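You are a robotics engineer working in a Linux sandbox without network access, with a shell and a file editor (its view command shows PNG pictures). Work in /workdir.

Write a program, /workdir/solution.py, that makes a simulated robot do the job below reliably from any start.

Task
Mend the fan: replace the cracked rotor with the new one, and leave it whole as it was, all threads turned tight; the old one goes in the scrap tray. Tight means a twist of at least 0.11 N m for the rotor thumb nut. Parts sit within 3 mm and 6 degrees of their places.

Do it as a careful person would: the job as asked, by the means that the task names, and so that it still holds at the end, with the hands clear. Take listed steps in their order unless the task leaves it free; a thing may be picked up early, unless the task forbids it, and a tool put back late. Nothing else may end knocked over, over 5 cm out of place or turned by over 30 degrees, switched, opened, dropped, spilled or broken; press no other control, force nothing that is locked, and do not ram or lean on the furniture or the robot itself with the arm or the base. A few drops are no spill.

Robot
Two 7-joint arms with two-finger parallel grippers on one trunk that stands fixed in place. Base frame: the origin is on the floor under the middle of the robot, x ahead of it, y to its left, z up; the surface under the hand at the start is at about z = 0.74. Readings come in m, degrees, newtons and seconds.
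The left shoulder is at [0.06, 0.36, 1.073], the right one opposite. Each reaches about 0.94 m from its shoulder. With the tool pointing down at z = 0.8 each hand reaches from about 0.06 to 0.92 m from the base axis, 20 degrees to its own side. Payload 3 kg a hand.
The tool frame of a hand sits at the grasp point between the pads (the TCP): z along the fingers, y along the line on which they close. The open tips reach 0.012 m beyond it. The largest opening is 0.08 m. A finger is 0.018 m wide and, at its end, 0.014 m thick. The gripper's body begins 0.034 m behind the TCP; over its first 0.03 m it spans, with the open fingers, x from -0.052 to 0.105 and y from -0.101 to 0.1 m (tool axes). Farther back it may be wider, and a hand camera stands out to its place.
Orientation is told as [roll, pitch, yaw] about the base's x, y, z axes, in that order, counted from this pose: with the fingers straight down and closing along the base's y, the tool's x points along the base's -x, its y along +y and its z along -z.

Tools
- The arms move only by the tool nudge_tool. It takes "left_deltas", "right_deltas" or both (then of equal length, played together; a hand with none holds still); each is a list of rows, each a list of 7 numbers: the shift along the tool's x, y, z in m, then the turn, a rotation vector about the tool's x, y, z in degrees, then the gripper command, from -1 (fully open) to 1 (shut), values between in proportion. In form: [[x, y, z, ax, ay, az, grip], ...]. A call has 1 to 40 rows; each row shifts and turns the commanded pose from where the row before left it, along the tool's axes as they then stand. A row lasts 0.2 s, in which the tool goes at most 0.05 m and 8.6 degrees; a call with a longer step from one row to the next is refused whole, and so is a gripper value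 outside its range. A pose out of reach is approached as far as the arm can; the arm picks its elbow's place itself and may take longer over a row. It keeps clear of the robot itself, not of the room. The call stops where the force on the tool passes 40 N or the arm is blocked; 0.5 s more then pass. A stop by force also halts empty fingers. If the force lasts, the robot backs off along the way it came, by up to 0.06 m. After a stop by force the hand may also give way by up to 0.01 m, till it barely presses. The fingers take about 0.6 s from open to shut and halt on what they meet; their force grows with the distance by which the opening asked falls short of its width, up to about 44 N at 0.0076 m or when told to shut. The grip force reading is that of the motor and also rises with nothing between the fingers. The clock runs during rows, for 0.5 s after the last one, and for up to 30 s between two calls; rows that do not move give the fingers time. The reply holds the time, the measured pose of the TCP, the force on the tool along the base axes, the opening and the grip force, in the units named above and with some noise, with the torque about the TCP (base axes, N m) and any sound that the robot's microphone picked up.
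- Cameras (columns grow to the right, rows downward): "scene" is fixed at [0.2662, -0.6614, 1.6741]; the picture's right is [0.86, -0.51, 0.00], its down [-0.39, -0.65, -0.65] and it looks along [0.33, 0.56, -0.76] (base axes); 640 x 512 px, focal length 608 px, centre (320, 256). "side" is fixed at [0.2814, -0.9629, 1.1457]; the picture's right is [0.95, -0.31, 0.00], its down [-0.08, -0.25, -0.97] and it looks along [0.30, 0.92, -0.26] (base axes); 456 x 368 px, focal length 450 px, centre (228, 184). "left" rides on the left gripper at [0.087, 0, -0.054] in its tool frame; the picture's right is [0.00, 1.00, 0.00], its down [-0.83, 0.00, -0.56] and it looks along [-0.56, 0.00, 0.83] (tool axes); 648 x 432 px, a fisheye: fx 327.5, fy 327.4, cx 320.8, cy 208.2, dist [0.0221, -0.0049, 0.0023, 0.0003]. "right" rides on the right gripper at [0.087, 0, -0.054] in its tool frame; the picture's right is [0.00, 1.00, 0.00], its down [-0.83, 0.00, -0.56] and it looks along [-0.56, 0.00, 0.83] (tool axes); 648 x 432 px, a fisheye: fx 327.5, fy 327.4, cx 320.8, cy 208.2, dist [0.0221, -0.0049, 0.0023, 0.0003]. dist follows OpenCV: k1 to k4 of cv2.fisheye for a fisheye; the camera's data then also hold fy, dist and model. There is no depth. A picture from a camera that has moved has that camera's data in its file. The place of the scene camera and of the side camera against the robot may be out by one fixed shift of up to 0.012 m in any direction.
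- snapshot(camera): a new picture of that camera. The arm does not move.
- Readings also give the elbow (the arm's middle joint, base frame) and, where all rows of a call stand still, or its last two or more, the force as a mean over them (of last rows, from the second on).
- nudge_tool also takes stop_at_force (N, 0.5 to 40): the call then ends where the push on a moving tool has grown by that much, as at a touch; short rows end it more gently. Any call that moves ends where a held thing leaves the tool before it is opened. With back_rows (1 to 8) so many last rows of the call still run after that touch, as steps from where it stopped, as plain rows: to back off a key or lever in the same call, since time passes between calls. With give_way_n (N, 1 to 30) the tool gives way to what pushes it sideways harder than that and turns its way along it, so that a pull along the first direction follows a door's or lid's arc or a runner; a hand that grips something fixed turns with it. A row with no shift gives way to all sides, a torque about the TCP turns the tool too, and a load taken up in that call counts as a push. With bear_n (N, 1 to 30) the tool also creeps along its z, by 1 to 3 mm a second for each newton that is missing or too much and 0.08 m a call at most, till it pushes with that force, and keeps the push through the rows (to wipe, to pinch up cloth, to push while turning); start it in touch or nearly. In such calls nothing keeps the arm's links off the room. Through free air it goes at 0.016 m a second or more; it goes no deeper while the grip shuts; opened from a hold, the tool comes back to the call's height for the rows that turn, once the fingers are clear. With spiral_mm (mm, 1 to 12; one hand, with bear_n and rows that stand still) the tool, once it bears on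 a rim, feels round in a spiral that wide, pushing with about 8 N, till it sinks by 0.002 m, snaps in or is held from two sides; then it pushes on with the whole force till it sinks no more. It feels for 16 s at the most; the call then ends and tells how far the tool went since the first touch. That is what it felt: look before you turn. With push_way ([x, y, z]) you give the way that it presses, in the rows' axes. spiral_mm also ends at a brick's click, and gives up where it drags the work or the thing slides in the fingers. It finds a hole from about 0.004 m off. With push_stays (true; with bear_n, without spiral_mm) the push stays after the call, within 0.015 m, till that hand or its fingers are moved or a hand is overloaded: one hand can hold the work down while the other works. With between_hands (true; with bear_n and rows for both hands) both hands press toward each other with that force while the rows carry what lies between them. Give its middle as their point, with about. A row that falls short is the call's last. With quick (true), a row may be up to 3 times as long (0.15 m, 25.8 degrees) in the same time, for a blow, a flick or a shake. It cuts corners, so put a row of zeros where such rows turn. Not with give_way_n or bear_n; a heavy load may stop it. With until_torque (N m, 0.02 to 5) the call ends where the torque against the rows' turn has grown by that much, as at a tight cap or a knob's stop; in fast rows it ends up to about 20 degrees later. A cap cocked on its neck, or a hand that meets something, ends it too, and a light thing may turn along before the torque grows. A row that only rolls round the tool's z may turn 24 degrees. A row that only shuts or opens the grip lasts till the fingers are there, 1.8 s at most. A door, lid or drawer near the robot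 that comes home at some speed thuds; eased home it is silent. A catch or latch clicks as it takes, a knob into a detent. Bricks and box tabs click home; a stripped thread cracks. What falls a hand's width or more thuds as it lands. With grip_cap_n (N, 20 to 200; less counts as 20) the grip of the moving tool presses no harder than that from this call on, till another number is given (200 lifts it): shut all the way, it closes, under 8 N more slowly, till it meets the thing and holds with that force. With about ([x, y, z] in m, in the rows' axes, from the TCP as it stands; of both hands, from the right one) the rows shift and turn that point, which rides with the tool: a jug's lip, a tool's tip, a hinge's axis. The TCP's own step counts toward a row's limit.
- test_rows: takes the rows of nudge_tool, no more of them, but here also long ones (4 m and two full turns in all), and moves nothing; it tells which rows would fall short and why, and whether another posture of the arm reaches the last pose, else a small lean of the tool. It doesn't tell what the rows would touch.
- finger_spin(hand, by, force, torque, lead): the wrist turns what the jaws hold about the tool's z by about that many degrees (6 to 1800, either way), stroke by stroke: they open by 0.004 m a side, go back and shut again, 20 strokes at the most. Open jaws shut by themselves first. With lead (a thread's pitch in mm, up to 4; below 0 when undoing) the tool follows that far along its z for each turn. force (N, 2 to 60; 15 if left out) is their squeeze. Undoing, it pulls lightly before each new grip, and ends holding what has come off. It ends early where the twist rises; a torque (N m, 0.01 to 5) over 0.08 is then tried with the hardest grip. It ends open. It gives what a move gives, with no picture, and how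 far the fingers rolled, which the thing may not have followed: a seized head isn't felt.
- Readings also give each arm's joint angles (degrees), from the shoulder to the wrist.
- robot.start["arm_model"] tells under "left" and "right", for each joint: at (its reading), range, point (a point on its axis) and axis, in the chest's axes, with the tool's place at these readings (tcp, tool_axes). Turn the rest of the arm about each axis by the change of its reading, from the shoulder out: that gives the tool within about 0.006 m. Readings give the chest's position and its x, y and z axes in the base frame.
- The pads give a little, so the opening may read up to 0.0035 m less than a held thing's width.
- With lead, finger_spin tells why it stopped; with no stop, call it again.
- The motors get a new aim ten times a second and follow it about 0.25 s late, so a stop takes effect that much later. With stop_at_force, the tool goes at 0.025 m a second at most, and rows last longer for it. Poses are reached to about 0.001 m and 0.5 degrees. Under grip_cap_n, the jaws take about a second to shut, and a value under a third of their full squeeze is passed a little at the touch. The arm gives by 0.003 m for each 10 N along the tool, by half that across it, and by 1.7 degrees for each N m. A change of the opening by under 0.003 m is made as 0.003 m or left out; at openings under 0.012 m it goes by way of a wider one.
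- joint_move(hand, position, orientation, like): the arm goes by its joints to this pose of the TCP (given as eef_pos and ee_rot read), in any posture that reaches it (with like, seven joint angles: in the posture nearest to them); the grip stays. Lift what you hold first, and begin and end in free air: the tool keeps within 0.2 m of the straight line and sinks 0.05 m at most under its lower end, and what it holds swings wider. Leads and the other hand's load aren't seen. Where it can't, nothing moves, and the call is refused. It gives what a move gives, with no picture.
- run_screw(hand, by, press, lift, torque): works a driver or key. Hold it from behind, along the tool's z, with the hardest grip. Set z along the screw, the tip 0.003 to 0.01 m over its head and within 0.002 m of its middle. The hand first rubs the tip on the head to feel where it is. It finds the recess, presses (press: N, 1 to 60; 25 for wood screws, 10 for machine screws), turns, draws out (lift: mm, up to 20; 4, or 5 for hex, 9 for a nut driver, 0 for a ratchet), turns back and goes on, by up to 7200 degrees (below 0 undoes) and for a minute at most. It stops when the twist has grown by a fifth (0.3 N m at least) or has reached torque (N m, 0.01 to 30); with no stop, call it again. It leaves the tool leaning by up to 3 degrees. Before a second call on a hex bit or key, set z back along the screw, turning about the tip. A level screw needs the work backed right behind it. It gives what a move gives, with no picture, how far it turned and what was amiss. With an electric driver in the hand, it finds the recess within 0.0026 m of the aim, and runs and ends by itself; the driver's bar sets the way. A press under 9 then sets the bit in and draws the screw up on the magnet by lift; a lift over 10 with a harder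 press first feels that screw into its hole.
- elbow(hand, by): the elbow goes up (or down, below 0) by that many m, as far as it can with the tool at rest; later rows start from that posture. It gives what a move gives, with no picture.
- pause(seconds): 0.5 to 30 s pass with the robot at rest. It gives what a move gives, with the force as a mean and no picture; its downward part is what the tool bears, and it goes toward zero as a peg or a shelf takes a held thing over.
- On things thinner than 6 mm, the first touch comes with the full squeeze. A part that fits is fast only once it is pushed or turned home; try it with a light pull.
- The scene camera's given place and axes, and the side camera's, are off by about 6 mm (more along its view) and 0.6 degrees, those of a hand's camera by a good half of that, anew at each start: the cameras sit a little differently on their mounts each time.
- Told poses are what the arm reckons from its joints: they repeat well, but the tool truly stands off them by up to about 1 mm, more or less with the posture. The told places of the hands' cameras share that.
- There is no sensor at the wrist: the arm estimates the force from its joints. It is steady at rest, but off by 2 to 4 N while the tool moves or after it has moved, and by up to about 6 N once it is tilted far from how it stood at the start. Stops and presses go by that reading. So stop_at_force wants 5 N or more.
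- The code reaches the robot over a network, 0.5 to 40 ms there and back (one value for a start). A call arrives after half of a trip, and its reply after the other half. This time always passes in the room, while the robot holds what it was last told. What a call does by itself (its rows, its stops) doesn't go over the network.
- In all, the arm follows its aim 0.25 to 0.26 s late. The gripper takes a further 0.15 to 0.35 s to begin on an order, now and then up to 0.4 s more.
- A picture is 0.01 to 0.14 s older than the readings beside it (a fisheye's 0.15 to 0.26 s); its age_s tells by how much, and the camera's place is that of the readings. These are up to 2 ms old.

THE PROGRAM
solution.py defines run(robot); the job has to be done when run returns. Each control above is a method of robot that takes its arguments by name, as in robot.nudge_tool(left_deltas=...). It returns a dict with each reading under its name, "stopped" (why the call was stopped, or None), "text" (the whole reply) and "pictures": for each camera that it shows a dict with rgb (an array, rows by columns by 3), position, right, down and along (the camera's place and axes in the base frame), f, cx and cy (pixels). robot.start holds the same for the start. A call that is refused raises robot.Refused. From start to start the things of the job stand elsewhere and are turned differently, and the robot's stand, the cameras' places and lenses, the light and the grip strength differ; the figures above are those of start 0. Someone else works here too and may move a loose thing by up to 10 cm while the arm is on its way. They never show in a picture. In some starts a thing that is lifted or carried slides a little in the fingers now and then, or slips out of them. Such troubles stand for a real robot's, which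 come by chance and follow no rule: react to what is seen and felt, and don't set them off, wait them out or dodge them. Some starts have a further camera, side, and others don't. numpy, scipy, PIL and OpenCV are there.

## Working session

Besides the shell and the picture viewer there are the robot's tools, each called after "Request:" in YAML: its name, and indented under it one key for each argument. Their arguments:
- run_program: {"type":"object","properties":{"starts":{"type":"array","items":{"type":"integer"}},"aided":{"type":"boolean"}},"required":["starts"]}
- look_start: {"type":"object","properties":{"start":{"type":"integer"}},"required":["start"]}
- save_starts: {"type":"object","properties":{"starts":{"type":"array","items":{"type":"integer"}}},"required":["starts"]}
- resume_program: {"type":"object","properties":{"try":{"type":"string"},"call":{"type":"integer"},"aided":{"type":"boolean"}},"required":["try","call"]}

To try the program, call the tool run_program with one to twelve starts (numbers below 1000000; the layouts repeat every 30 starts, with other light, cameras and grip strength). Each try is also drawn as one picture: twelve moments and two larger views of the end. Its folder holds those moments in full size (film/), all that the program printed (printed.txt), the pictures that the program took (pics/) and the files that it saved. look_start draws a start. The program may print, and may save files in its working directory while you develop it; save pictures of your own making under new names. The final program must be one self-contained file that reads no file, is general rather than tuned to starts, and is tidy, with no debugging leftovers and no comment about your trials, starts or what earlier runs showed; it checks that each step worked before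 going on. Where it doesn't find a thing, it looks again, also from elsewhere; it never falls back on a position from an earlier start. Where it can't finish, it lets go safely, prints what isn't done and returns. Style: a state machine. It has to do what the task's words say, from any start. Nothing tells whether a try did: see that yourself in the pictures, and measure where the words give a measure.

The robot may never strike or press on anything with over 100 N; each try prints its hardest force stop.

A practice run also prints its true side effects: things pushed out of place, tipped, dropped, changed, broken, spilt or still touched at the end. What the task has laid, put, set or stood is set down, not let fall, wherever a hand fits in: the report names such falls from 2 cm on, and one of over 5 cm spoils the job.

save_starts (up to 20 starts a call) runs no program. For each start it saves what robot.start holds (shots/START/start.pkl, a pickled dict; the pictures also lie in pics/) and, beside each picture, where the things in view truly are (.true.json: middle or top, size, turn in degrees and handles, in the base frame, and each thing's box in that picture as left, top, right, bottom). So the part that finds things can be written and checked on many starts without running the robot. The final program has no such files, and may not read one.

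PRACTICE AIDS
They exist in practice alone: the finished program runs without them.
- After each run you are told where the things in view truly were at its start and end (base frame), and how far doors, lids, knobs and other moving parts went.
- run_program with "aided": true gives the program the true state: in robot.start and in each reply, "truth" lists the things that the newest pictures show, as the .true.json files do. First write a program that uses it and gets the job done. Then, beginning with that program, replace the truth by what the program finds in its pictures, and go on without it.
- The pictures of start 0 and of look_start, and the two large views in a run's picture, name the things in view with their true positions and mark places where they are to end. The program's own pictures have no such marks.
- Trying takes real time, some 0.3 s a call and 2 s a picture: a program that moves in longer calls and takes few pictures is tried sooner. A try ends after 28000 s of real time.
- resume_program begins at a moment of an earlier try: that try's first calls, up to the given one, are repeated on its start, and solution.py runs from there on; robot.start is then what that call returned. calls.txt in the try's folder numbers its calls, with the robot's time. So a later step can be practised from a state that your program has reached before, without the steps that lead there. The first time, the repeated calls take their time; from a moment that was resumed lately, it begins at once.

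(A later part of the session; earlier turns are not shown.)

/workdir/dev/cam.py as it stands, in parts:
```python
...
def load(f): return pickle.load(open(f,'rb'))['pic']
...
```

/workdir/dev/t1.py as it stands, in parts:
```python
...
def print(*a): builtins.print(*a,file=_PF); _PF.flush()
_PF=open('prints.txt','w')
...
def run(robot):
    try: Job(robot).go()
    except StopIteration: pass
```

Request:
run_program:
  starts: [2,7,10,13,23,29]
  aided: true

```text
start 2: the program crashed; ended at 0 s after 0 calls; force stops 0; side effects: none; picture: runs/016_start2/film.png
truly, at the start (base frame, m): new rotor middle [0.69, 0.205, 0.757], turned -117.0 degrees; fan guard middle [0.51, -0.05, 0.912], turned -90.0 degrees; rotor thumb nut middle [0.51, -0.05, 0.904], turned -90.0 degrees; guard clip middle [0.51, 0.068, 0.897], turned -90.0 degrees; guard clip middle [0.51, -0.168, 0.897], turned -90.0 degrees; cracked rotor middle [0.51, -0.057, 0.877], turned -90.0 degrees; tfan scrap top [0.451, -0.356, 0.744], turned -109.0 degrees; table fan middle [0.51, -0.05, 0.823], turned -90.0 degrees; scrap tray middle [0.451, -0.356, 0.751], turned -109.0 degrees
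truly, at the end (base frame, m): new rotor middle [0.69, 0.205, 0.757], turned -117.0 degrees; fan guard middle [0.51, -0.05, 0.912], turned -90.0 degrees; rotor thumb nut middle [0.51, -0.05, 0.904], turned -90.0 degrees; guard clip middle [0.51, 0.068, 0.897], turned -90.0 degrees; guard clip middle [0.51, -0.168, 0.897], turned -90.0 degrees; cracked rotor middle [0.51, -0.057, 0.877], turned -90.0 degrees; tfan scrap top [0.451, -0.356, 0.744], turned -109.0 degrees; table fan middle [0.51, -0.05, 0.823], turned -90.0 degrees; scrap tray middle [0.451, -0.356, 0.751], turned -109.0 degrees
Traceback (most recent call last):
  File "solution.py", line 187, in run
    _run(_LOG)
    ~~~~^^^^^^
  File "solution.py", line 156, in run
    try: Job(robot).go()
         ~~~~~~~~~~~~~^^
  File "solution.py", line 110, in go
    if h is L: o.move([c[0]-0.05,c[1]-0.35,1.1],down(0)); o.snap('survey')
               ~~~~~~^^^^^^^^^^^^^^^^^^^^^^^^^^^^^^^^^^^
  File "solution.py", line 31, in move
    rep=s.send(rows[i:i+40],**k)
  File "solution.py", line 25, in send
    def send(s,rows,**k): return s.job.call('nudge_tool',**{s.name+'_deltas':rows},**k)
                                 ~~~~~~~~~~^^^^^^^^^^^^^^^^^^^^^^^^^^^^^^^^^^^^^^^^^^^^
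  File "solution.py", line 57, in call
    rep=getattr(s.robot,name)(**k); s.last.update(rep); s.see(rep); return rep
  File "solution.py", line 172, in call
    print(s.n,name[:5],*[f'{x[:5]}={v}' for x,v in a.items()],file=s.f); s.f.flush()
    ~~~~~^^^^^^^^^^^^^^^^^^^^^^^^^^^^^^^^^^^^^^^^^^^^^^^^^^^^^^^^^^^^^^
TypeError: print() got an unexpected keyword argument 'file'

start 7: the program crashed; ended at 0 s after 0 calls; force stops 0; side effects: none; picture: runs/016_start7/film.png
truly, at the start (base frame, m): new rotor middle [0.506, 0.23, 0.757], turned 102.0 degrees; fan guard middle [0.46, -0.05, 0.912], turned -90.0 degrees; rotor thumb nut middle [0.46, -0.05, 0.904], turned -90.0 degrees; guard clip middle [0.46, 0.068, 0.897], turned -90.0 degrees; guard clip middle [0.46, -0.168, 0.897], turned -90.0 degrees; cracked rotor middle [0.46, -0.056, 0.877], turned -90.0 degrees; tfan scrap top [0.457, -0.361, 0.744], turned -125.0 degrees; leaflet middle [0.746, -0.357, 0.873], turned -93.0 degrees; table fan middle [0.46, -0.05, 0.823], turned -90.0 degrees; scrap tray middle [0.457, -0.361, 0.751], turned -125.0 degrees
truly, at the end (base frame, m): new rotor middle [0.506, 0.23, 0.757], turned 102.0 degrees; fan guard middle [0.46, -0.05, 0.912], turned -90.0 degrees; rotor thumb nut middle [0.46, -0.05, 0.904], turned -90.0 degrees; guard clip middle [0.46, 0.068, 0.897], turned -90.0 degrees; guard clip middle [0.46, -0.168, 0.897], turned -90.0 degrees; cracked rotor middle [0.46, -0.056, 0.877], turned -90.0 degrees; tfan scrap top [0.457, -0.361, 0.744], turned -125.0 degrees; leaflet middle [0.746, -0.357, 0.873], turned -93.0 degrees; table fan middle [0.46, -0.05, 0.823], turned -90.0 degrees; scrap tray middle [0.457, -0.361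, 0.751], turned -125.0 degrees
Traceback (most recent call last):
  File "solution.py", line 187, in run
    _run(_LOG)
    ~~~~^^^^^^
  File "solution.py", line 156, in run
    try: Job(robot).go()
         ~~~~~~~~~~~~~^^
  File "solution.py", line 110, in go
    if h is L: o.move([c[0]-0.05,c[1]-0.35,1.1],down(0)); o.snap('survey')
               ~~~~~~^^^^^^^^^^^^^^^^^^^^^^^^^^^^^^^^^^^
  File "solution.py", line 31, in move
    rep=s.send(rows[i:i+40],**k)
  File "solution.py", line 25, in send
    def send(s,rows,**k): return s.job.call('nudge_tool',**{s.name+'_deltas':rows},**k)
                                 ~~~~~~~~~~^^^^^^^^^^^^^^^^^^^^^^^^^^^^^^^^^^^^^^^^^^^^
  File "solution.py", line 57, in call
    rep=getattr(s.robot,name)(**k); s.last.update(rep); s.see(rep); return rep
  File "solution.py", line 172, in call
    print(s.n,name[:5],*[f'{x[:5]}={v}' for x,v in a.items()],file=s.f); s.f.flush()
    ~~~~~^^^^^^^^^^^^^^^^^^^^^^^^^^^^^^^^^^^^^^^^^^^^^^^^^^^^^^^^^^^^^^
TypeError: print() got an unexpected keyword argument 'file'

start 10: the program crashed; ended at 0 s after 0 calls; force stops 0; side effects: none; picture: runs/016_start10/film.png
truly, at the start (base frame, m): new rotor middle [0.687, 0.239, 0.757], turned 107.0 degrees; fan guard middle [0.46, 0.05, 0.912], turned -90.0 degrees; rotor thumb nut middle [0.46, 0.05, 0.904], turned -90.0 degrees; guard clip middle [0.46, 0.168, 0.897], turned -90.0 degrees; guard clip middle [0.46, -0.068, 0.897], turned -90.0 degrees; cracked rotor middle [0.46, 0.044, 0.877], turned -90.0 degrees; tfan scrap top [0.483, -0.287, 0.744], turned -111.0 degrees; leaflet middle [0.779, -0.185, 0.873], turned -99.0 degrees; scrap tray middle [0.483, -0.287, 0.751], turned -111.0 degrees; table fan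 middle [0.46, 0.05, 0.823], turned -90.0 degrees
truly, at the end (base frame, m): new rotor middle [0.687, 0.239, 0.757], turned 107.0 degrees; fan guard middle [0.46, 0.05, 0.912], turned -90.0 degrees; rotor thumb nut middle [0.46, 0.05, 0.904], turned -90.0 degrees; guard clip middle [0.46, 0.168, 0.897], turned -90.0 degrees; guard clip middle [0.46, -0.068, 0.897], turned -90.0 degrees; cracked rotor middle [0.46, 0.044, 0.877], turned -90.0 degrees; tfan scrap top [0.483, -0.287, 0.744], turned -111.0 degrees; leaflet middle [0.779, -0.185, 0.873], turned -99.0 degrees; scrap tray middle [0.483, -0.287, 0.751], turned -111.0 degrees; table fan middle [0.46, 0.05, 0.823], turned -90.0 degrees
Traceback (most recent call last):
  File "solution.py", line 187, in run
    _run(_LOG)
    ~~~~^^^^^^
  File "solution.py", line 156, in run
    try: Job(robot).go()
         ~~~~~~~~~~~~~^^
  File "solution.py", line 110, in go
    if h is L: o.move([c[0]-0.05,c[1]-0.35,1.1],down(0)); o.snap('survey')
               ~~~~~~^^^^^^^^^^^^^^^^^^^^^^^^^^^^^^^^^^^
  File "solution.py", line 31, in move
    rep=s.send(rows[i:i+40],**k)
  File "solution.py", line 25, in send
    def send(s,rows,**k): return s.job.call('nudge_tool',**{s.name+'_deltas':rows},**k)
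                                 ~~~~~~~~~~^^^^^^^^^^^^^^^^^^^^^^^^^^^^^^^^^^^^^^^^^^^^
  File "solution.py", line 57, in call
    rep=getattr(s.robot,name)(**k); s.last.update(rep); s.see(rep); return rep
  File "solution.py", line 172, in call
    print(s.n,name[:5],*[f'{x[:5]}={v}' for x,v in a.items()],file=s.f); s.f.flush()
    ~~~~~^^^^^^^^^^^^^^^^^^^^^^^^^^^^^^^^^^^^^^^^^^^^^^^^^^^^^^^^^^^^^^
TypeError: print() got an unexpected keyword argument 'file'

start 13: the program crashed; ended at 0 s after 0 calls; force stops 0; side effects: none; picture: runs/016_start13/film.png
truly, at the start (base frame, m): new rotor middle [0.521, 0.344, 0.757], turned -177.0 degrees; fan guard middle [0.56, 0.0, 0.912], turned -90.0 degrees; rotor thumb nut middle [0.56, 0.0, 0.904], turned -90.0 degrees; guard clip middle [0.56, 0.118, 0.897], turned -90.0 degrees; guard clip middle [0.56, -0.118, 0.897], turned -90.0 degrees; cracked rotor middle [0.56, -0.006, 0.877], turned -90.0 degrees; tfan scrap top [0.525, -0.294, 0.744], turned -60.0 degrees; scrap tray middle [0.525, -0.294, 0.751], turned -60.0 degrees; table fan middle [0.56, 0.0, 0.823], turned -90.0 degrees
truly, at the end (base frame, m): new rotor middle [0.521, 0.344, 0.757], turned -177.0 degrees; fan guard middle [0.56, 0.0, 0.912], turned -90.0 degrees; rotor thumb nut middle [0.56, 0.0, 0.904], turned -90.0 degrees; guard clip middle [0.56, 0.118, 0.897], turned -90.0 degrees; guard clip middle [0.56, -0.118, 0.897], turned -90.0 degrees; cracked rotor middle [0.56, -0.006, 0.877], turned -90.0 degrees; tfan scrap top [0.525, -0.294, 0.744], turned -60.0 degrees; scrap tray middle [0.525, -0.294, 0.751], turned -60.0 degrees; table fan middle [0.56, 0.0, 0.823], turned -90.0 degrees
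Traceback (most recent call last):
  File "solution.py", line 187, in run
    _run(_LOG)
    ~~~~^^^^^^
  File "solution.py", line 156, in run
    try: Job(robot).go()
         ~~~~~~~~~~~~~^^
  File "solution.py", line 110, in go
    if h is L: o.move([c[0]-0.05,c[1]-0.35,1.1],down(0)); o.snap('survey')
               ~~~~~~^^^^^^^^^^^^^^^^^^^^^^^^^^^^^^^^^^^
  File "solution.py", line 31, in move
    rep=s.send(rows[i:i+40],**k)
  File "solution.py", line 25, in send
    def send(s,rows,**k): return s.job.call('nudge_tool',**{s.name+'_deltas':rows},**k)
                                 ~~~~~~~~~~^^^^^^^^^^^^^^^^^^^^^^^^^^^^^^^^^^^^^^^^^^^^
  File "solution.py", line 57, in call
    rep=getattr(s.robot,name)(**k); s.last.update(rep); s.see(rep); return rep
  File "solution.py", line 172, in call
    print(s.n,name[:5],*[f'{x[:5]}={v}' for x,v in a.items()],file=s.f); s.f.flush()
    ~~~~~^^^^^^^^^^^^^^^^^^^^^^^^^^^^^^^^^^^^^^^^^^^^^^^^^^^^^^^^^^^^^^
TypeError: print() got an unexpected keyword argument 'file'

start 23: the program crashed; ended at 0 s after 0 calls; force stops 0; side effects: none; picture: runs/016_start23/film.png
truly, at the start (base frame, m): new rotor middle [0.55, 0.297, 0.757], turned 77.0 degrees; fan guard middle [0.46, 0.0, 0.912], turned -90.0 degrees; rotor thumb nut middle [0.46, 0.0, 0.904], turned -90.0 degrees; guard clip middle [0.46, 0.118, 0.897], turned -90.0 degrees; guard clip middle [0.46, -0.118, 0.897], turned -90.0 degrees; cracked rotor middle [0.46, -0.006, 0.877], turned -90.0 degrees; tfan scrap top [0.517, -0.275, 0.744], turned -89.0 degrees; leaflet middle [0.786, -0.215, 0.873], turned -87.0 degrees; table fan middle [0.46, 0.0, 0.823], turned -90.0 degrees; scrap tray middle [0.517, -0.275, 0.751], turned -89.0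 degrees
truly, at the end (base frame, m): new rotor middle [0.55, 0.297, 0.757], turned 77.0 degrees; fan guard middle [0.46, 0.0, 0.912], turned -90.0 degrees; rotor thumb nut middle [0.46, 0.0, 0.904], turned -90.0 degrees; guard clip middle [0.46, 0.118, 0.897], turned -90.0 degrees; guard clip middle [0.46, -0.118, 0.897], turned -90.0 degrees; cracked rotor middle [0.46, -0.006, 0.877], turned -90.0 degrees; tfan scrap top [0.517, -0.275, 0.744], turned -89.0 degrees; leaflet middle [0.786, -0.215, 0.873], turned -87.0 degrees; table fan middle [0.46, 0.0, 0.823], turned -90.0 degrees; scrap tray middle [0.517, -0.275, 0.751], turned -89.0 degrees
Traceback (most recent call last):
  File "solution.py", line 187, in run
    _run(_LOG)
    ~~~~^^^^^^
  File "solution.py", line 156, in run
    try: Job(robot).go()
         ~~~~~~~~~~~~~^^
  File "solution.py", line 110, in go
    if h is L: o.move([c[0]-0.05,c[1]-0.35,1.1],down(0)); o.snap('survey')
               ~~~~~~^^^^^^^^^^^^^^^^^^^^^^^^^^^^^^^^^^^
  File "solution.py", line 31, in move
    rep=s.send(rows[i:i+40],**k)
  File "solution.py", line 25, in send
    def send(s,rows,**k): return s.job.call('nudge_tool',**{s.name+'_deltas':rows},**k)
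                                 ~~~~~~~~~~^^^^^^^^^^^^^^^^^^^^^^^^^^^^^^^^^^^^^^^^^^^^
  File "solution.py", line 57, in call
    rep=getattr(s.robot,name)(**k); s.last.update(rep); s.see(rep); return rep
  File "solution.py", line 172, in call
    print(s.n,name[:5],*[f'{x[:5]}={v}' for x,v in a.items()],file=s.f); s.f.flush()
    ~~~~~^^^^^^^^^^^^^^^^^^^^^^^^^^^^^^^^^^^^^^^^^^^^^^^^^^^^^^^^^^^^^^
TypeError: print() got an unexpected keyword argument 'file'

start 29: the program crashed; ended at 0 s after 0 calls; force stops 0; side effects: none; picture: runs/016_start29/film.png
truly, at the start (base frame, m): new rotor middle [0.853, 0.271, 0.757], turned -3.0 degrees; fan guard middle [0.66, 0.0, 0.912], turned -90.0 degrees; rotor thumb nut middle [0.66, 0.0, 0.904], turned -90.0 degrees; guard clip middle [0.66, 0.118, 0.897], turned -90.0 degrees; guard clip middle [0.66, -0.118, 0.897], turned -90.0 degrees; cracked rotor middle [0.66, -0.006, 0.877], turned -90.0 degrees; tfan scrap top [0.654, -0.298, 0.744], turned -95.0 degrees; scrap tray middle [0.654, -0.298, 0.751], turned -95.0 degrees
truly, at the end (base frame, m): new rotor middle [0.853, 0.271, 0.757], turned -3.0 degrees; fan guard middle [0.66, 0.0, 0.912], turned -90.0 degrees; rotor thumb nut middle [0.66, 0.0, 0.904], turned -90.0 degrees; guard clip middle [0.66, 0.118, 0.897], turned -90.0 degrees; guard clip middle [0.66, -0.118, 0.897], turned -90.0 degrees; cracked rotor middle [0.66, -0.006, 0.877], turned -90.0 degrees; tfan scrap top [0.654, -0.298, 0.744], turned -95.0 degrees; scrap tray middle [0.654, -0.298, 0.751], turned -95.0 degrees
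Traceback (most recent call last):
  File "solution.py", line 187, in run
    _run(_LOG)
    ~~~~^^^^^^
  File "solution.py", line 156, in run
    try: Job(robot).go()
         ~~~~~~~~~~~~~^^
  File "solution.py", line 110, in go
    if h is L: o.move([c[0]-0.05,c[1]-0.35,1.1],down(0)); o.snap('survey')
               ~~~~~~^^^^^^^^^^^^^^^^^^^^^^^^^^^^^^^^^^^
  File "solution.py", line 31, in move
    rep=s.send(rows[i:i+40],**k)
  File "solution.py", line 25, in send
    def send(s,rows,**k): return s.job.call('nudge_tool',**{s.name+'_deltas':rows},**k)
                                 ~~~~~~~~~~^^^^^^^^^^^^^^^^^^^^^^^^^^^^^^^^^^^^^^^^^^^^
  File "solution.py", line 57, in call
    rep=getattr(s.robot,name)(**k); s.last.update(rep); s.see(rep); return rep
  File "solution.py", line 172, in call
    print(s.n,name[:5],*[f'{x[:5]}={v}' for x,v in a.items()],file=s.f); s.f.flush()
    ~~~~~^^^^^^^^^^^^^^^^^^^^^^^^^^^^^^^^^^^^^^^^^^^^^^^^^^^^^^^^^^^^^^
TypeError: print() got an unexpected keyword argument 'file'
```

```bash
cd /workdir && ls && cat dev/log.py && cat dev/t1.py
```

```text
dev
pics
runs
shots
solution.py
start0

import json as _json
class _Log:
    def __init__(s,r):
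        s.r=r; s.start=r.start; s.Refused=r.Refused; s.n=0; s.f=open('log.txt','w'); s.j=open('log.jsonl','w'); s.tag=''; s.dump('start',{},r.start)
    def dump(s,name,a,rep):
        d={k:v for k,v in rep.items() if k not in('pictures','text','arm_model')}; d.update(n=s.n,call=name,args=a,tag=s.tag)
        s.j.write(_json.dumps(d,default=lambda o:np.asarray(o).tolist())+'\n'); s.j.flush()
    def note(s,*a): s.tag=' '.join(map(str,a)); print('#',s.tag,file=s.f); s.f.flush()
    def __getattr__(s,name):
        def call(**k):
            s.n+=1
            hs=[h for h in('left','right') if h+'_deltas' in k or k.get('hand')==h]
            a={x:(v if not x.endswith('deltas') else (len(v),np.round(np.sum(v,0)[:6],4).tolist(),round(v[-1][6],2))) for x,v in k.items()}
            print(s.n,name[:5],*[f'{x[:5]}={v}' for x,v in a.items()],file=s.f); s.f.flush()
            rep=getattr(s.r,name)(**k)
            s.dump(name,a,rep)
            if name!='snapshot':
                for h in hs:
                    if h+'_eef_pos' in rep: print('    t',rep['time_s'],h[0],rep[h+'_eef_pos'],rep[h+'_ee_rot'],'F',rep[h+'_wrist_force'],'Mz',rep[h+'_moment'][2],'w',rep[h+'_gripper_width'],rep[h+'_finger_force'],file=s.f)
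                for l in rep['text'].split('\n'):
                    if not any(l.startswith(k) for k in('left_','right_','chest','time_s','left joints','right joints','stops so')): print('    !',l,file=s.f)
            s.f.flush()
            return rep
        return call
_run=run
def run(robot):
    global _LOG
    _LOG=_Log(robot)
    _run(_LOG)
import math
import numpy as np
from scipy.spatial.transform import Rotation as Rot
DOWN=np.diag([-1.,1.,-1.]); P=np.array
def rz(a): return Rot.from_euler('z',a,degrees=True).as_matrix()
def down(yaw=0,lean=0): return rz(yaw)@Rot.from_euler('y',lean,degrees=True).as_matrix()@DOWN
import builtins
def print(*a): builtins.print(*a,file=_PF); _PF.flush()
_PF=open('prints.txt','w')
class Hand:
    def __init__(s,job,name):
        s.job=job; s.name=name; s.side=1 if name=='left' else -1; s.grip=-1.; s.resync()
    def rd(s,k): return s.job.last[s.name+'_'+k]
    def pose(s): return P(s.rd('eef_pos')),Rot.from_euler('xyz',s.rd('ee_rot'),degrees=True).as_matrix()@DOWN
    def resync(s): s.p,s.R=s.pose(); s.n=0
    def yaw(s,R):
        y=math.degrees(math.atan2(-R[0,1],R[1,1])); return (y+90*s.side+180)%360-180-90*s.side
    def rows(s,p,R,step):
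        dy=s.yaw(R)-s.yaw(s.R); rest=Rot.from_matrix(s.R.T@rz(-dy)@R).as_rotvec(degrees=True)
        n=max(1,math.ceil(np.linalg.norm(p-s.p)/step),math.ceil((abs(dy)+np.linalg.norm(rest))/8)); out=[];Rc=s.R
        for i in range(1,n+1):
            Rn=rz(dy*i/n)@s.R@Rot.from_rotvec(rest*i/n,degrees=True).as_matrix()
            out.append([*map(float,Rc.T@(p-s.p)/n),*map(float,Rot.from_matrix(Rc.T@Rn).as_rotvec(degrees=True)),s.grip]); Rc=Rn
        return out
    def send(s,rows,**k): return s.job.call('nudge_tool',**{s.name+'_deltas':rows},**k)
    def move(s,p,R=None,step=0.04,w=None,**k):
        p=P(p,float); R=s.R if R is None else R
        if w is not None: s.grip=1-2*w/0.08
        rows=s.rows(p,R,step)
        for i in range(0,len(rows),40):
            rep=s.send(rows[i:i+40],**k)
            if rep['stopped'] or 'out of reach' in rep['text']: s.resync(); return False
        mp,mR=s.pose(); g=1/(s.n+1); s.n=min(s.n+1,3)
        if np.linalg.norm(mp-p)>0.002: g=1; s.n=1
        s.p=p+g*(mp-p); s.R=R@Rot.from_rotvec(g*Rot.from_matrix(R.T@mR).as_rotvec()).as_matrix()
        return True
    def z(s,z,**k): return s.move([s.p[0],s.p[1],z],**k)
    def travel(s,p,R,w=None,top=0.99):
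        if s.p[2]<top-0.005: s.z(top)
        s.move([p[0],p[1],max(top,p[2])],R,w=w)
        if p[2]<top: s.move(p,R)
    def jaws(s,w):
        s.grip=1-2*w/0.08; s.send([[0]*6+[s.grip]]); return s.rd('gripper_width')
    def bear(s,n,**k):
        r=s.send([[0]*6+[s.grip]]*8,bear_n=n,**k); s.resync(); return r
    def snap(s,tag): s.job.robot.note('snap',tag); s.job.call('snapshot',camera=s.name)
class Job:
    def __init__(s,robot):
        s.robot=robot; s.last=dict(robot.start); s.T={}; s.clips=[]; s.see(robot.start)
        s.L=Hand(s,'left'); s.Rr=Hand(s,'right')
    def see(s,rep):
        for t in rep.get('truth',[]):
            if t['name']!='guard clip': s.T[t['name']]=t
        c=[t for t in rep.get('truth',[]) if t['name']=='guard clip']
        if c: s.clips=c
    def call(s,name,**k):
        rep=getattr(s.robot,name)(**k); s.last.update(rep); s.see(rep); return rep
    def at(s,name,near=None):
        t=s.T[name] if name!='clip' else min(s.clips,key=lambda t:np.linalg.norm(P(t['centre'][:2])-near[:2]))
        c=P(t.get('centre',t.get('top')),float)
        if name.endswith(' rotor'): a=math.radians(t['yaw']); c-=0.0065*P([math.cos(a),math.sin(a),0])
        s.tilt=t.get('tilt',0); return c
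    def fan(s): return s.at('table fan')[:2],s.T['table fan']['yaw']+90
    def pin(s,h):
        c,y=s.fan(); return c+(rz(y)@[0,0.118*h.side,0])[:2]
    def inhand(s,h,name,tag):
        h.snap(tag); p,R=h.pose(); o=R.T@(s.at(name,p)-p); w=h.rd('gripper_width')
        print(f"{s.last['time_s']:6.1f} {tag:18s} in hand {np.round(o*1000,1)} tilt {s.tilt} yaw {s.T[name]['yaw']-h.yaw(R) if name in s.T else 0:.0f} w {w}")
        if w<0.01 or np.linalg.norm(o)>0.05: s.call('snapshot',camera='scene'); print('LOST',s.at(name,p),s.tilt); raise StopIteration
        return R@o
    def park(s,h):
        c,_=s.fan(); h.travel([min(c[0],0.5),c[1]+0.4*h.side,1.03],down(0),w=0.06)
    def hold(s,h):
        R=down(-90*h.side); c,_=s.fan(); h.travel([*c,0.99],R,w=0.065); h.snap('knob'); c=s.at('fan guard')[:2]
        h.move([*c,0.96],R); h.move([*c,0.942],R,step=0.01); h.jaws(0); h.bear(24,push_stays=True)
    def unhold(s,h):
        h.z(h.p[2]+0.008,step=0.004); h.jaws(0.065); h.z(0.99)
    def put(s,h,name,xy,z,R,w):
        h.travel([*xy,z+0.04],R); s.inhand(h,name,name+' over spot'); h.z(z+0.01); h.z(z-0.012,step=0.002,stop_at_force=5); h.jaws(w); h.z(h.p[2]+0.05); h.snap(name+' set down')
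    def take(s,h,name,near,z,R,w):
        h.travel([*near[:2],0.95],R,w=w); h.snap(name+' far'); c=s.at(name,near)
        if np.linalg.norm(c[:2]-near[:2])>0.004: print('MOVED',name,c[:2]-near[:2])
        for i in range(3):
            h.move([*c[:2],z+0.045],R); h.snap(name+' near'); d=s.at(name,c)
            if np.linalg.norm(d-c)<0.003: break
            print('MOVED late',name,d-c); c=d
        h.move([*c[:2],z],R,step=0.015,stop_at_force=8); h.jaws(0); s.inhand(h,name,name+' gripped'); h.z(z+0.05); s.inhand(h,name,name+' lifted')
    def insert(s,h,name,xy,R,zover,zin,zhome):
        h.travel([*xy(),zover+0.02],R); o=s.inhand(h,name,name+' over fan')
        dz=-o[2]-{'fan guard':0.030,'new rotor':0.0185,'rotor thumb nut':0.006}[name]; zover+=dz; zin+=dz; zhome+=dz
        if name=='fan guard': R=down(h.yaw(h.R)+s.T['table fan']['yaw']-s.T[name]['yaw'])
        h.move([*(xy()-o[:2]),zover],R,step=0.01); s.inhand(h,name,name+' aimed')
        h.z(zhome-0.004,step=0.003,stop_at_force=6)
        if h.p[2]>zin:
            print('   caught at',h.p[2]); h.bear(8,spiral_mm=4); h.z(zhome-0.004,step=0.003,stop_at_force=6)
        print('   in at',h.p[2])
    def spot(s,h,rad,taken,lo=0.27):
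        c,_=s.fan(); best=None
        for x in np.arange(-0.25+rad+0.03,0.3,0.02):
            for y in np.arange(0.1,0.68-rad,0.02):
                q=c+[x,y*h.side]
                if np.linalg.norm(q-[0.06,0.36*h.side])>0.7 or np.linalg.norm(q-[0.06,0.36*h.side])<0.28 or math.hypot(x,y)<lo or (h.side<0 and x>0.0): continue
                cl=min([np.linalg.norm(q-o)-r-rad for o,r in taken]+[x+0.25-rad,0.7-y-rad]); sc=min(cl,0.07)-0.1*math.hypot(x,y)
                if best is None or sc>best[0]: best=(sc,q)
        taken.append((best[1],rad)); return best[1]
    def go(s):
        L,R=s.L,s.Rr
        for h,o in((L,R),(R,L)):
            c,_=s.fan() if 'table fan' in s.T else (s.at('fan guard')[:2],0)
            if h is L: o.move([c[0]-0.05,c[1]-0.35,1.1],down(0)); o.snap('survey')
            h.travel([c[0]-0.05,c[1]+0.35*h.side,1.1],down(0)); h.snap('survey')
            for yaw,z in((0,1.03),(50,0.985),(0,0.985),(-50,0.985),(-120*h.side,1.01)):
                h.move([*c,z],down(yaw)); h.snap('calib')
            s.park(h)
        taken=[(s.at('new rotor')[:2],0.085),(s.at('tfan scrap')[:2],0.135)]
        sp={'guard':s.spot(L,0.13,taken,0.3),'nut':s.spot(L,0.015,taken),L:s.spot(L,0.01,taken),R:s.spot(R,0.01,taken)}
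        for h,o in((R,L),(L,R)):
            s.hold(o); Rr=down(-90*h.side); q=s.pin(h)
            h.travel([q[0],q[1]+0.06*h.side,0.96],Rr,w=0.04); h.move([*q,0.94],Rr); h.snap('clip on pin'); h.move([*q,0.903],Rr,step=0.015); h.jaws(0); s.inhand(h,'clip','clip gripped')
            h.z(0.935,step=0.003); print('   ','pop' in s.last['text']); s.inhand(h,'clip','clip pulled'); h.move([q[0],q[1]+0.06*h.side,0.96])
            s.put(h,'clip',sp[h],0.756,down(0),0.04); s.unhold(o); s.park(o)
        s.park(R); c,_=s.fan(); G=down(0)
        L.travel([*c,0.99],G,w=0.065); L.snap('guard on fan'); L.move([*c,0.942],G,step=0.015); L.jaws(0); s.inhand(L,'fan guard','guard gripped'); L.z(0.97,step=0.005); s.inhand(L,'fan guard','guard lifted')
        s.put(L,'fan guard',sp['guard'],0.799,G,0.065)
        L.travel([*c,0.95],G,w=0.05); L.snap('nut on fan'); c,_=s.fan(); L.move([*c,0.910],G,step=0.015)
        for i in range(8):
            r=s.call('finger_spin',hand='left',by=-720,lead=-1.25); L.resync()
            if 'come off' in r['text']: break
            L.grip=1-2*L.rd('gripper_width')/0.08; L.move([*s.fan()[0],s.at('rotor thumb nut')[2]+0.006],down(L.yaw(L.R)))
        L.jaws(0); s.inhand(L,'rotor thumb nut','nut off'); L.z(0.95); s.put(L,'rotor thumb nut',sp['nut'],0.756,G,0.05); s.park(L)
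        R.travel([*c,0.94],G,w=0.055); R.snap('old rotor'); c,_=s.fan(); R.move([*c,0.8955],G,step=0.015); R.jaws(0); s.inhand(R,'cracked rotor','old gripped'); R.z(0.95,step=0.006); s.inhand(R,'cracked rotor','old lifted')
        t=s.at('tfan scrap'); R.travel([*t[:2],0.9],G); R.snap('tray'); print('tray moved',s.at('tfan scrap')-t); s.put(R,'cracked rotor',s.at('tfan scrap')[:2],0.7795,G,0.055); s.park(R)
        L.travel([*c,0.95],G,w=0.055); L.snap('bare shaft')
        s.take(L,'new rotor',taken[0][0],0.7755,G,0.055); s.insert(L,'new rotor',lambda:s.fan()[0],G,0.95,0.92,0.8955); L.jaws(0.055); L.z(0.95); L.snap('rotor fitted')
        s.take(L,'rotor thumb nut',sp['nut'],0.756,G,0.05); s.insert(L,'rotor thumb nut',lambda:s.fan()[0],G,0.93,0.9215,0.918)
        for i in range(6):
            r=s.call('finger_spin',hand='left',by=720,lead=1.25); L.resync(); print('   ',r['stopped'],s.at('rotor thumb nut'),s.T['rotor thumb nut']['yaw'],s.fan())
            L.grip=1-2*L.rd('gripper_width')/0.08; L.move([*s.fan()[0],s.at('rotor thumb nut')[2]+0.006],down(L.yaw(L.R)))
            if 'stopped' in r['text']: break
        L.move(L.p,down(20)); L.jaws(0); y0=s.fan()[1]
        for i in range(12):
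            L.move(L.p,down(20-4*(i+1))); L.snap('tighten'); print('    tight',i,s.T['rotor thumb nut']['yaw'],s.fan()[1],L.rd('moment')[2])
            if abs(s.fan()[1]-y0)>=2: break
        L.jaws(0.05); L.z(0.96); L.move(L.p,G); L.snap('nut fitted')
        s.take(L,'fan guard',sp['guard'],0.799,G,0.065); dy=s.T['fan guard']['yaw']+90
        s.insert(L,'fan guard',lambda:s.fan()[0],down(s.fan()[1]-dy),0.966,0.946,0.942); L.jaws(0.065); L.z(0.99); L.snap('guard fitted')
        for h,o in((R,L),(L,R)):
            Rr=down(-90*h.side); s.take(h,'clip',sp[h],0.756,G,0.04); s.hold(o); q=s.pin(h); h.travel([q[0],q[1]+0.06*h.side,0.96],Rr); h.move([*q,0.945],Rr); d=s.inhand(h,'clip','clip over pin')
            h.move([*(q-d[:2]),0.925],step=0.01); h.snap('clip aimed'); h.z(0.898,step=0.003,stop_at_force=6)
            if h.p[2]>0.909: print('   caught',h.p[2]); h.bear(8,spiral_mm=4)
            for i in range(20):
                r=h.send([[0,0,0.0015,0,0,0,1]])
                if 'snap' in r['text'] or h.rd('wrist_force')[2]>35: break
            print('    push',i,'snap' in r['text'],h.rd('wrist_force'),h.pose()[0]); h.send([[0,0,-0.0015*(i+1),0,0,0,1]]); h.resync(); h.jaws(0.04); h.z(0.94); h.snap('clip fitted'); s.park(h); s.unhold(o); s.park(o)
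def run(robot):
    try: Job(robot).go()
    except StopIteration: pass
```

```bash
cd /workdir && cat dev/cam.py dev/mont.py && ls runs && cat shots/0/pics/000_scene.true.json | head -c 3000
```

```text
import numpy as np, cv2, pickle
def proj(pic,P):
    P=np.asarray(P,float); A=np.array([pic['right'],pic['down'],pic['along']])
    q=(P-pic['position'])@A.T
    if 'dist' in pic:
        r=np.hypot(q[...,0],q[...,1])+1e-12; t=np.arctan2(r,q[...,2]); k=pic['dist']
        d=t*(1+k[0]*t**2+k[1]*t**4+k[2]*t**6+k[3]*t**8)/r
    else: d=1/q[...,2]
    return np.stack([pic['cx']+pic['f']*q[...,0]*d,pic['cy']+pic.get('fy',pic['f'])*q[...,1]*d],-1)
def ray(pic,uv):
    uv=np.asarray(uv,float); x=(uv[...,0]-pic['cx'])/pic['f']; y=(uv[...,1]-pic['cy'])/pic.get('fy',pic['f'])
    if 'dist' in pic:
        d=np.hypot(x,y)+1e-12; t=d.copy(); k=pic['dist']
        for _ in range(8): t=d/(1+k[0]*t**2+k[1]*t**4+k[2]*t**6+k[3]*t**8)
        q=np.stack([x/d*np.sin(t),y/d*np.sin(t),np.cos(t)],-1)
    else:
        q=np.stack([x,y,np.ones_like(x)],-1); q/=np.linalg.norm(q,axis=-1,keepdims=True)
    return q@np.array([pic['right'],pic['down'],pic['along']])
def onz(pic,uv,z):
    r=ray(pic,uv); return pic['position']+r*((z-pic['position'][2])/r[...,2])[...,None]
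def ortho(pic,c,z,half,res):
    n=int(2*half/res); g=(np.arange(n)-(n-1)/2)*res
    X,Y=np.meshgrid(c[0]-g,c[1]-g,indexing='ij')
    uv=proj(pic,np.stack([X,Y,np.full_like(X,z)],-1)).astype(np.float32)
    return cv2.remap(np.ascontiguousarray(pic['rgb'][...,::-1]),uv[...,0],uv[...,1],cv2.INTER_CUBIC)
def load(f): return pickle.load(open(f,'rb'))['pic']
def grid(im,res,step=0.01):
    im=im.copy(); n=im.shape[0]; c=(n-1)/2
    for k in range(-40,41):
        p=int(round(c+k*step/res))
        if 0<=p<n:
            for j in range(-40,41):
                q=int(round(c+j*step/res))
                if 0<=q<n: cv2.circle(im,(p,q),2 if (k or j) else 4,(0,255,255),-1)
    return im
def crop(f,u,v,h,s):
    im=cv2.imread(f) if isinstance(f,str) else f
    im=cv2.copyMakeBorder(im,h,h,h,h,cv2.BORDER_CONSTANT)
    return cv2.resize(im[int(v):int(v)+2*h,int(u):int(u)+2*h],None,fx=s,fy=s,interpolation=cv2.INTER_CUBIC)
import sys,cv2,numpy as np
def mont(files,cols,out,scale=1.0,labels=None):
    ims=[cv2.imread(f) if isinstance(f,str) else f for f in files]
    h=max(i.shape[0] for i in ims); w=max(i.shape[1] for i in ims)
    rows=(len(ims)+cols-1)//cols
    M=np.zeros((rows*h,cols*w,3),np.uint8)
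    for k,i in enumerate(ims):
        r,c=divmod(k,cols); M[r*h:r*h+i.shape[0],c*w:c*w+i.shape[1]]=i
        cv2.putText(M,str(labels[k]) if labels is not None else str(k),(c*w+5,r*h+int(22/min(scale,1))),cv2.FONT_HERSHEY_SIMPLEX,0.7/min(scale,1),(0,255,255),2)
    if scale!=1: M=cv2.resize(M,None,fx=scale,fy=scale,interpolation=cv2.INTER_AREA if scale<1 else cv2.INTER_CUBIC)
    cv2.imwrite(out,M)
if __name__=='__main__':
    out,cols,scale=sys.argv[1],int(sys.argv[2]),float(sys.argv[3])
    fs=sys.argv[4:]
    mont(fs,cols,out,scale,[f.split('/')[-1][:-4] for f in fs])
003_start0
004_start0
005_start0
006_start0
007_start0
008_start0
009_start0
010_start0
011_start0
012_start0
013_start0
014_start0
015_start1
015_start28
016_start10
016_start13
016_start2
016_start23
016_start29
016_start7
{"time_s": 0.0, "things": [{"name": "new rotor", "centre": [0.675, 0.338, 0.757], "size": [0.151, 0.162, 0.034], "yaw": -151.0, "tilt": 0, "foot_top_z": [0.74, 0.774], "box": [213, 137, 280, 182]}, {"name": "fan guard", "centre": [0.51, 0.05, 0.912], "size": [0.26, 0.208, 0.058], "yaw": -90.0, "tilt": 0, "foot_top_z": [0.883, 0.941], "box": [165, 180, 283, 281]}, {"name": "rotor thumb nut", "centre": [0.51, 0.05, 0.904], "size": [0.028, 0.028, 0.02], "yaw": -90.0, "tilt": 0, "foot_top_z": [0.894, 0.914], "box": [215, 218, 232, 230]}, {"name": "guard clip", "centre": [0.51, 0.168, 0.897], "size": [0.018, 0.018, 0.02], "yaw": -90.0, "tilt": 0, "foot_top_z": [0.887, 0.907], "box": [191, 176, 202, 190]}, {"name": "guard clip", "centre": [0.51, -0.068, 0.897], "size": [0.018, 0.018, 0.02], "yaw": -90.0, "tilt": 0, "foot_top_z": [0.887, 0.907], "box": [249, 261, 260, 276]}, {"name": "cracked rotor", "centre": [0.51, 0.043, 0.877], "size": [0.151, 0.162, 0.034], "yaw": -90.0, "tilt": 0, "foot_top_z":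 [0.86, 0.894], "box": [178, 199, 265, 269]}, {"name": "tfan scrap", "top": [0.465, -0.232, 0.744], "size": [0.194, 0.194], "yaw": -119.0}, {"name": "table fan", "centre": [0.51, 0.05, 0.823], "size": [0.26, 0.208, 0.166], "yaw": -90.0, "tilt": 0, "foot_top_z": [0.74, 0.906], "box": [167, 187, 283, 309]}]}
```

```bash
cd /workdir && python3 - <<'E'
s=open('dev/t1.py').read()
s=s.replace("def print(*a): builtins.print(*a,file=_PF); _PF.flush()","def print(*a,file=None): builtins.print(*a,file=file or _PF); _PF.flush()")
s=s.replace("    except StopIteration: pass","    except StopIteration: pass\n    except Exception as e:\n        import traceback; print(traceback.format_exc()); builtins.print('EXC',repr(e)[:200])")
open('dev/t1.py','w').write(s)
E
cat dev/t1.py dev/log.py > solution.py && python3 - <<'E'
import pickle,os
os.makedirs('/tmp/sm',exist_ok=True); os.chdir('/tmp/sm')
exec(open('/workdir/solution.py').read())
import json
st=pickle.load(open('/workdir/shots/2/start.pkl','rb'))
st['truth']=json.load(open('/workdir/shots/2/pics/000_scene.true.json'))['things']
class R:
    start=st
    class Refused(Exception): pass
    def __getattr__(s,n):
        def f(**k): return dict(st,stopped=None,text='ok')
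        return f
run(R())
E
tail -5 /tmp/sm/prints.txt; head -5 /tmp/sm/log.txt
```

```text
   0.0 clip gripped       in hand [-20.7  83.6 258.9] tilt 0 yaw 0 w 0.0801
LOST [ 0.51  -0.168  0.897] 0
1 nudge right=(5, [0.0293, -0.1484, 0.0559, 0.0, 0.0, 0.0], -1.0)
    t 0.0 r [0.4893, -0.2516, 1.1559] [0.0, 0.0, 0.0] F [-0.1, 0.0, 0.0] Mz -0.01 w 0.0801 0.0
    ! ok
# snap survey
2 snaps camer=right
```

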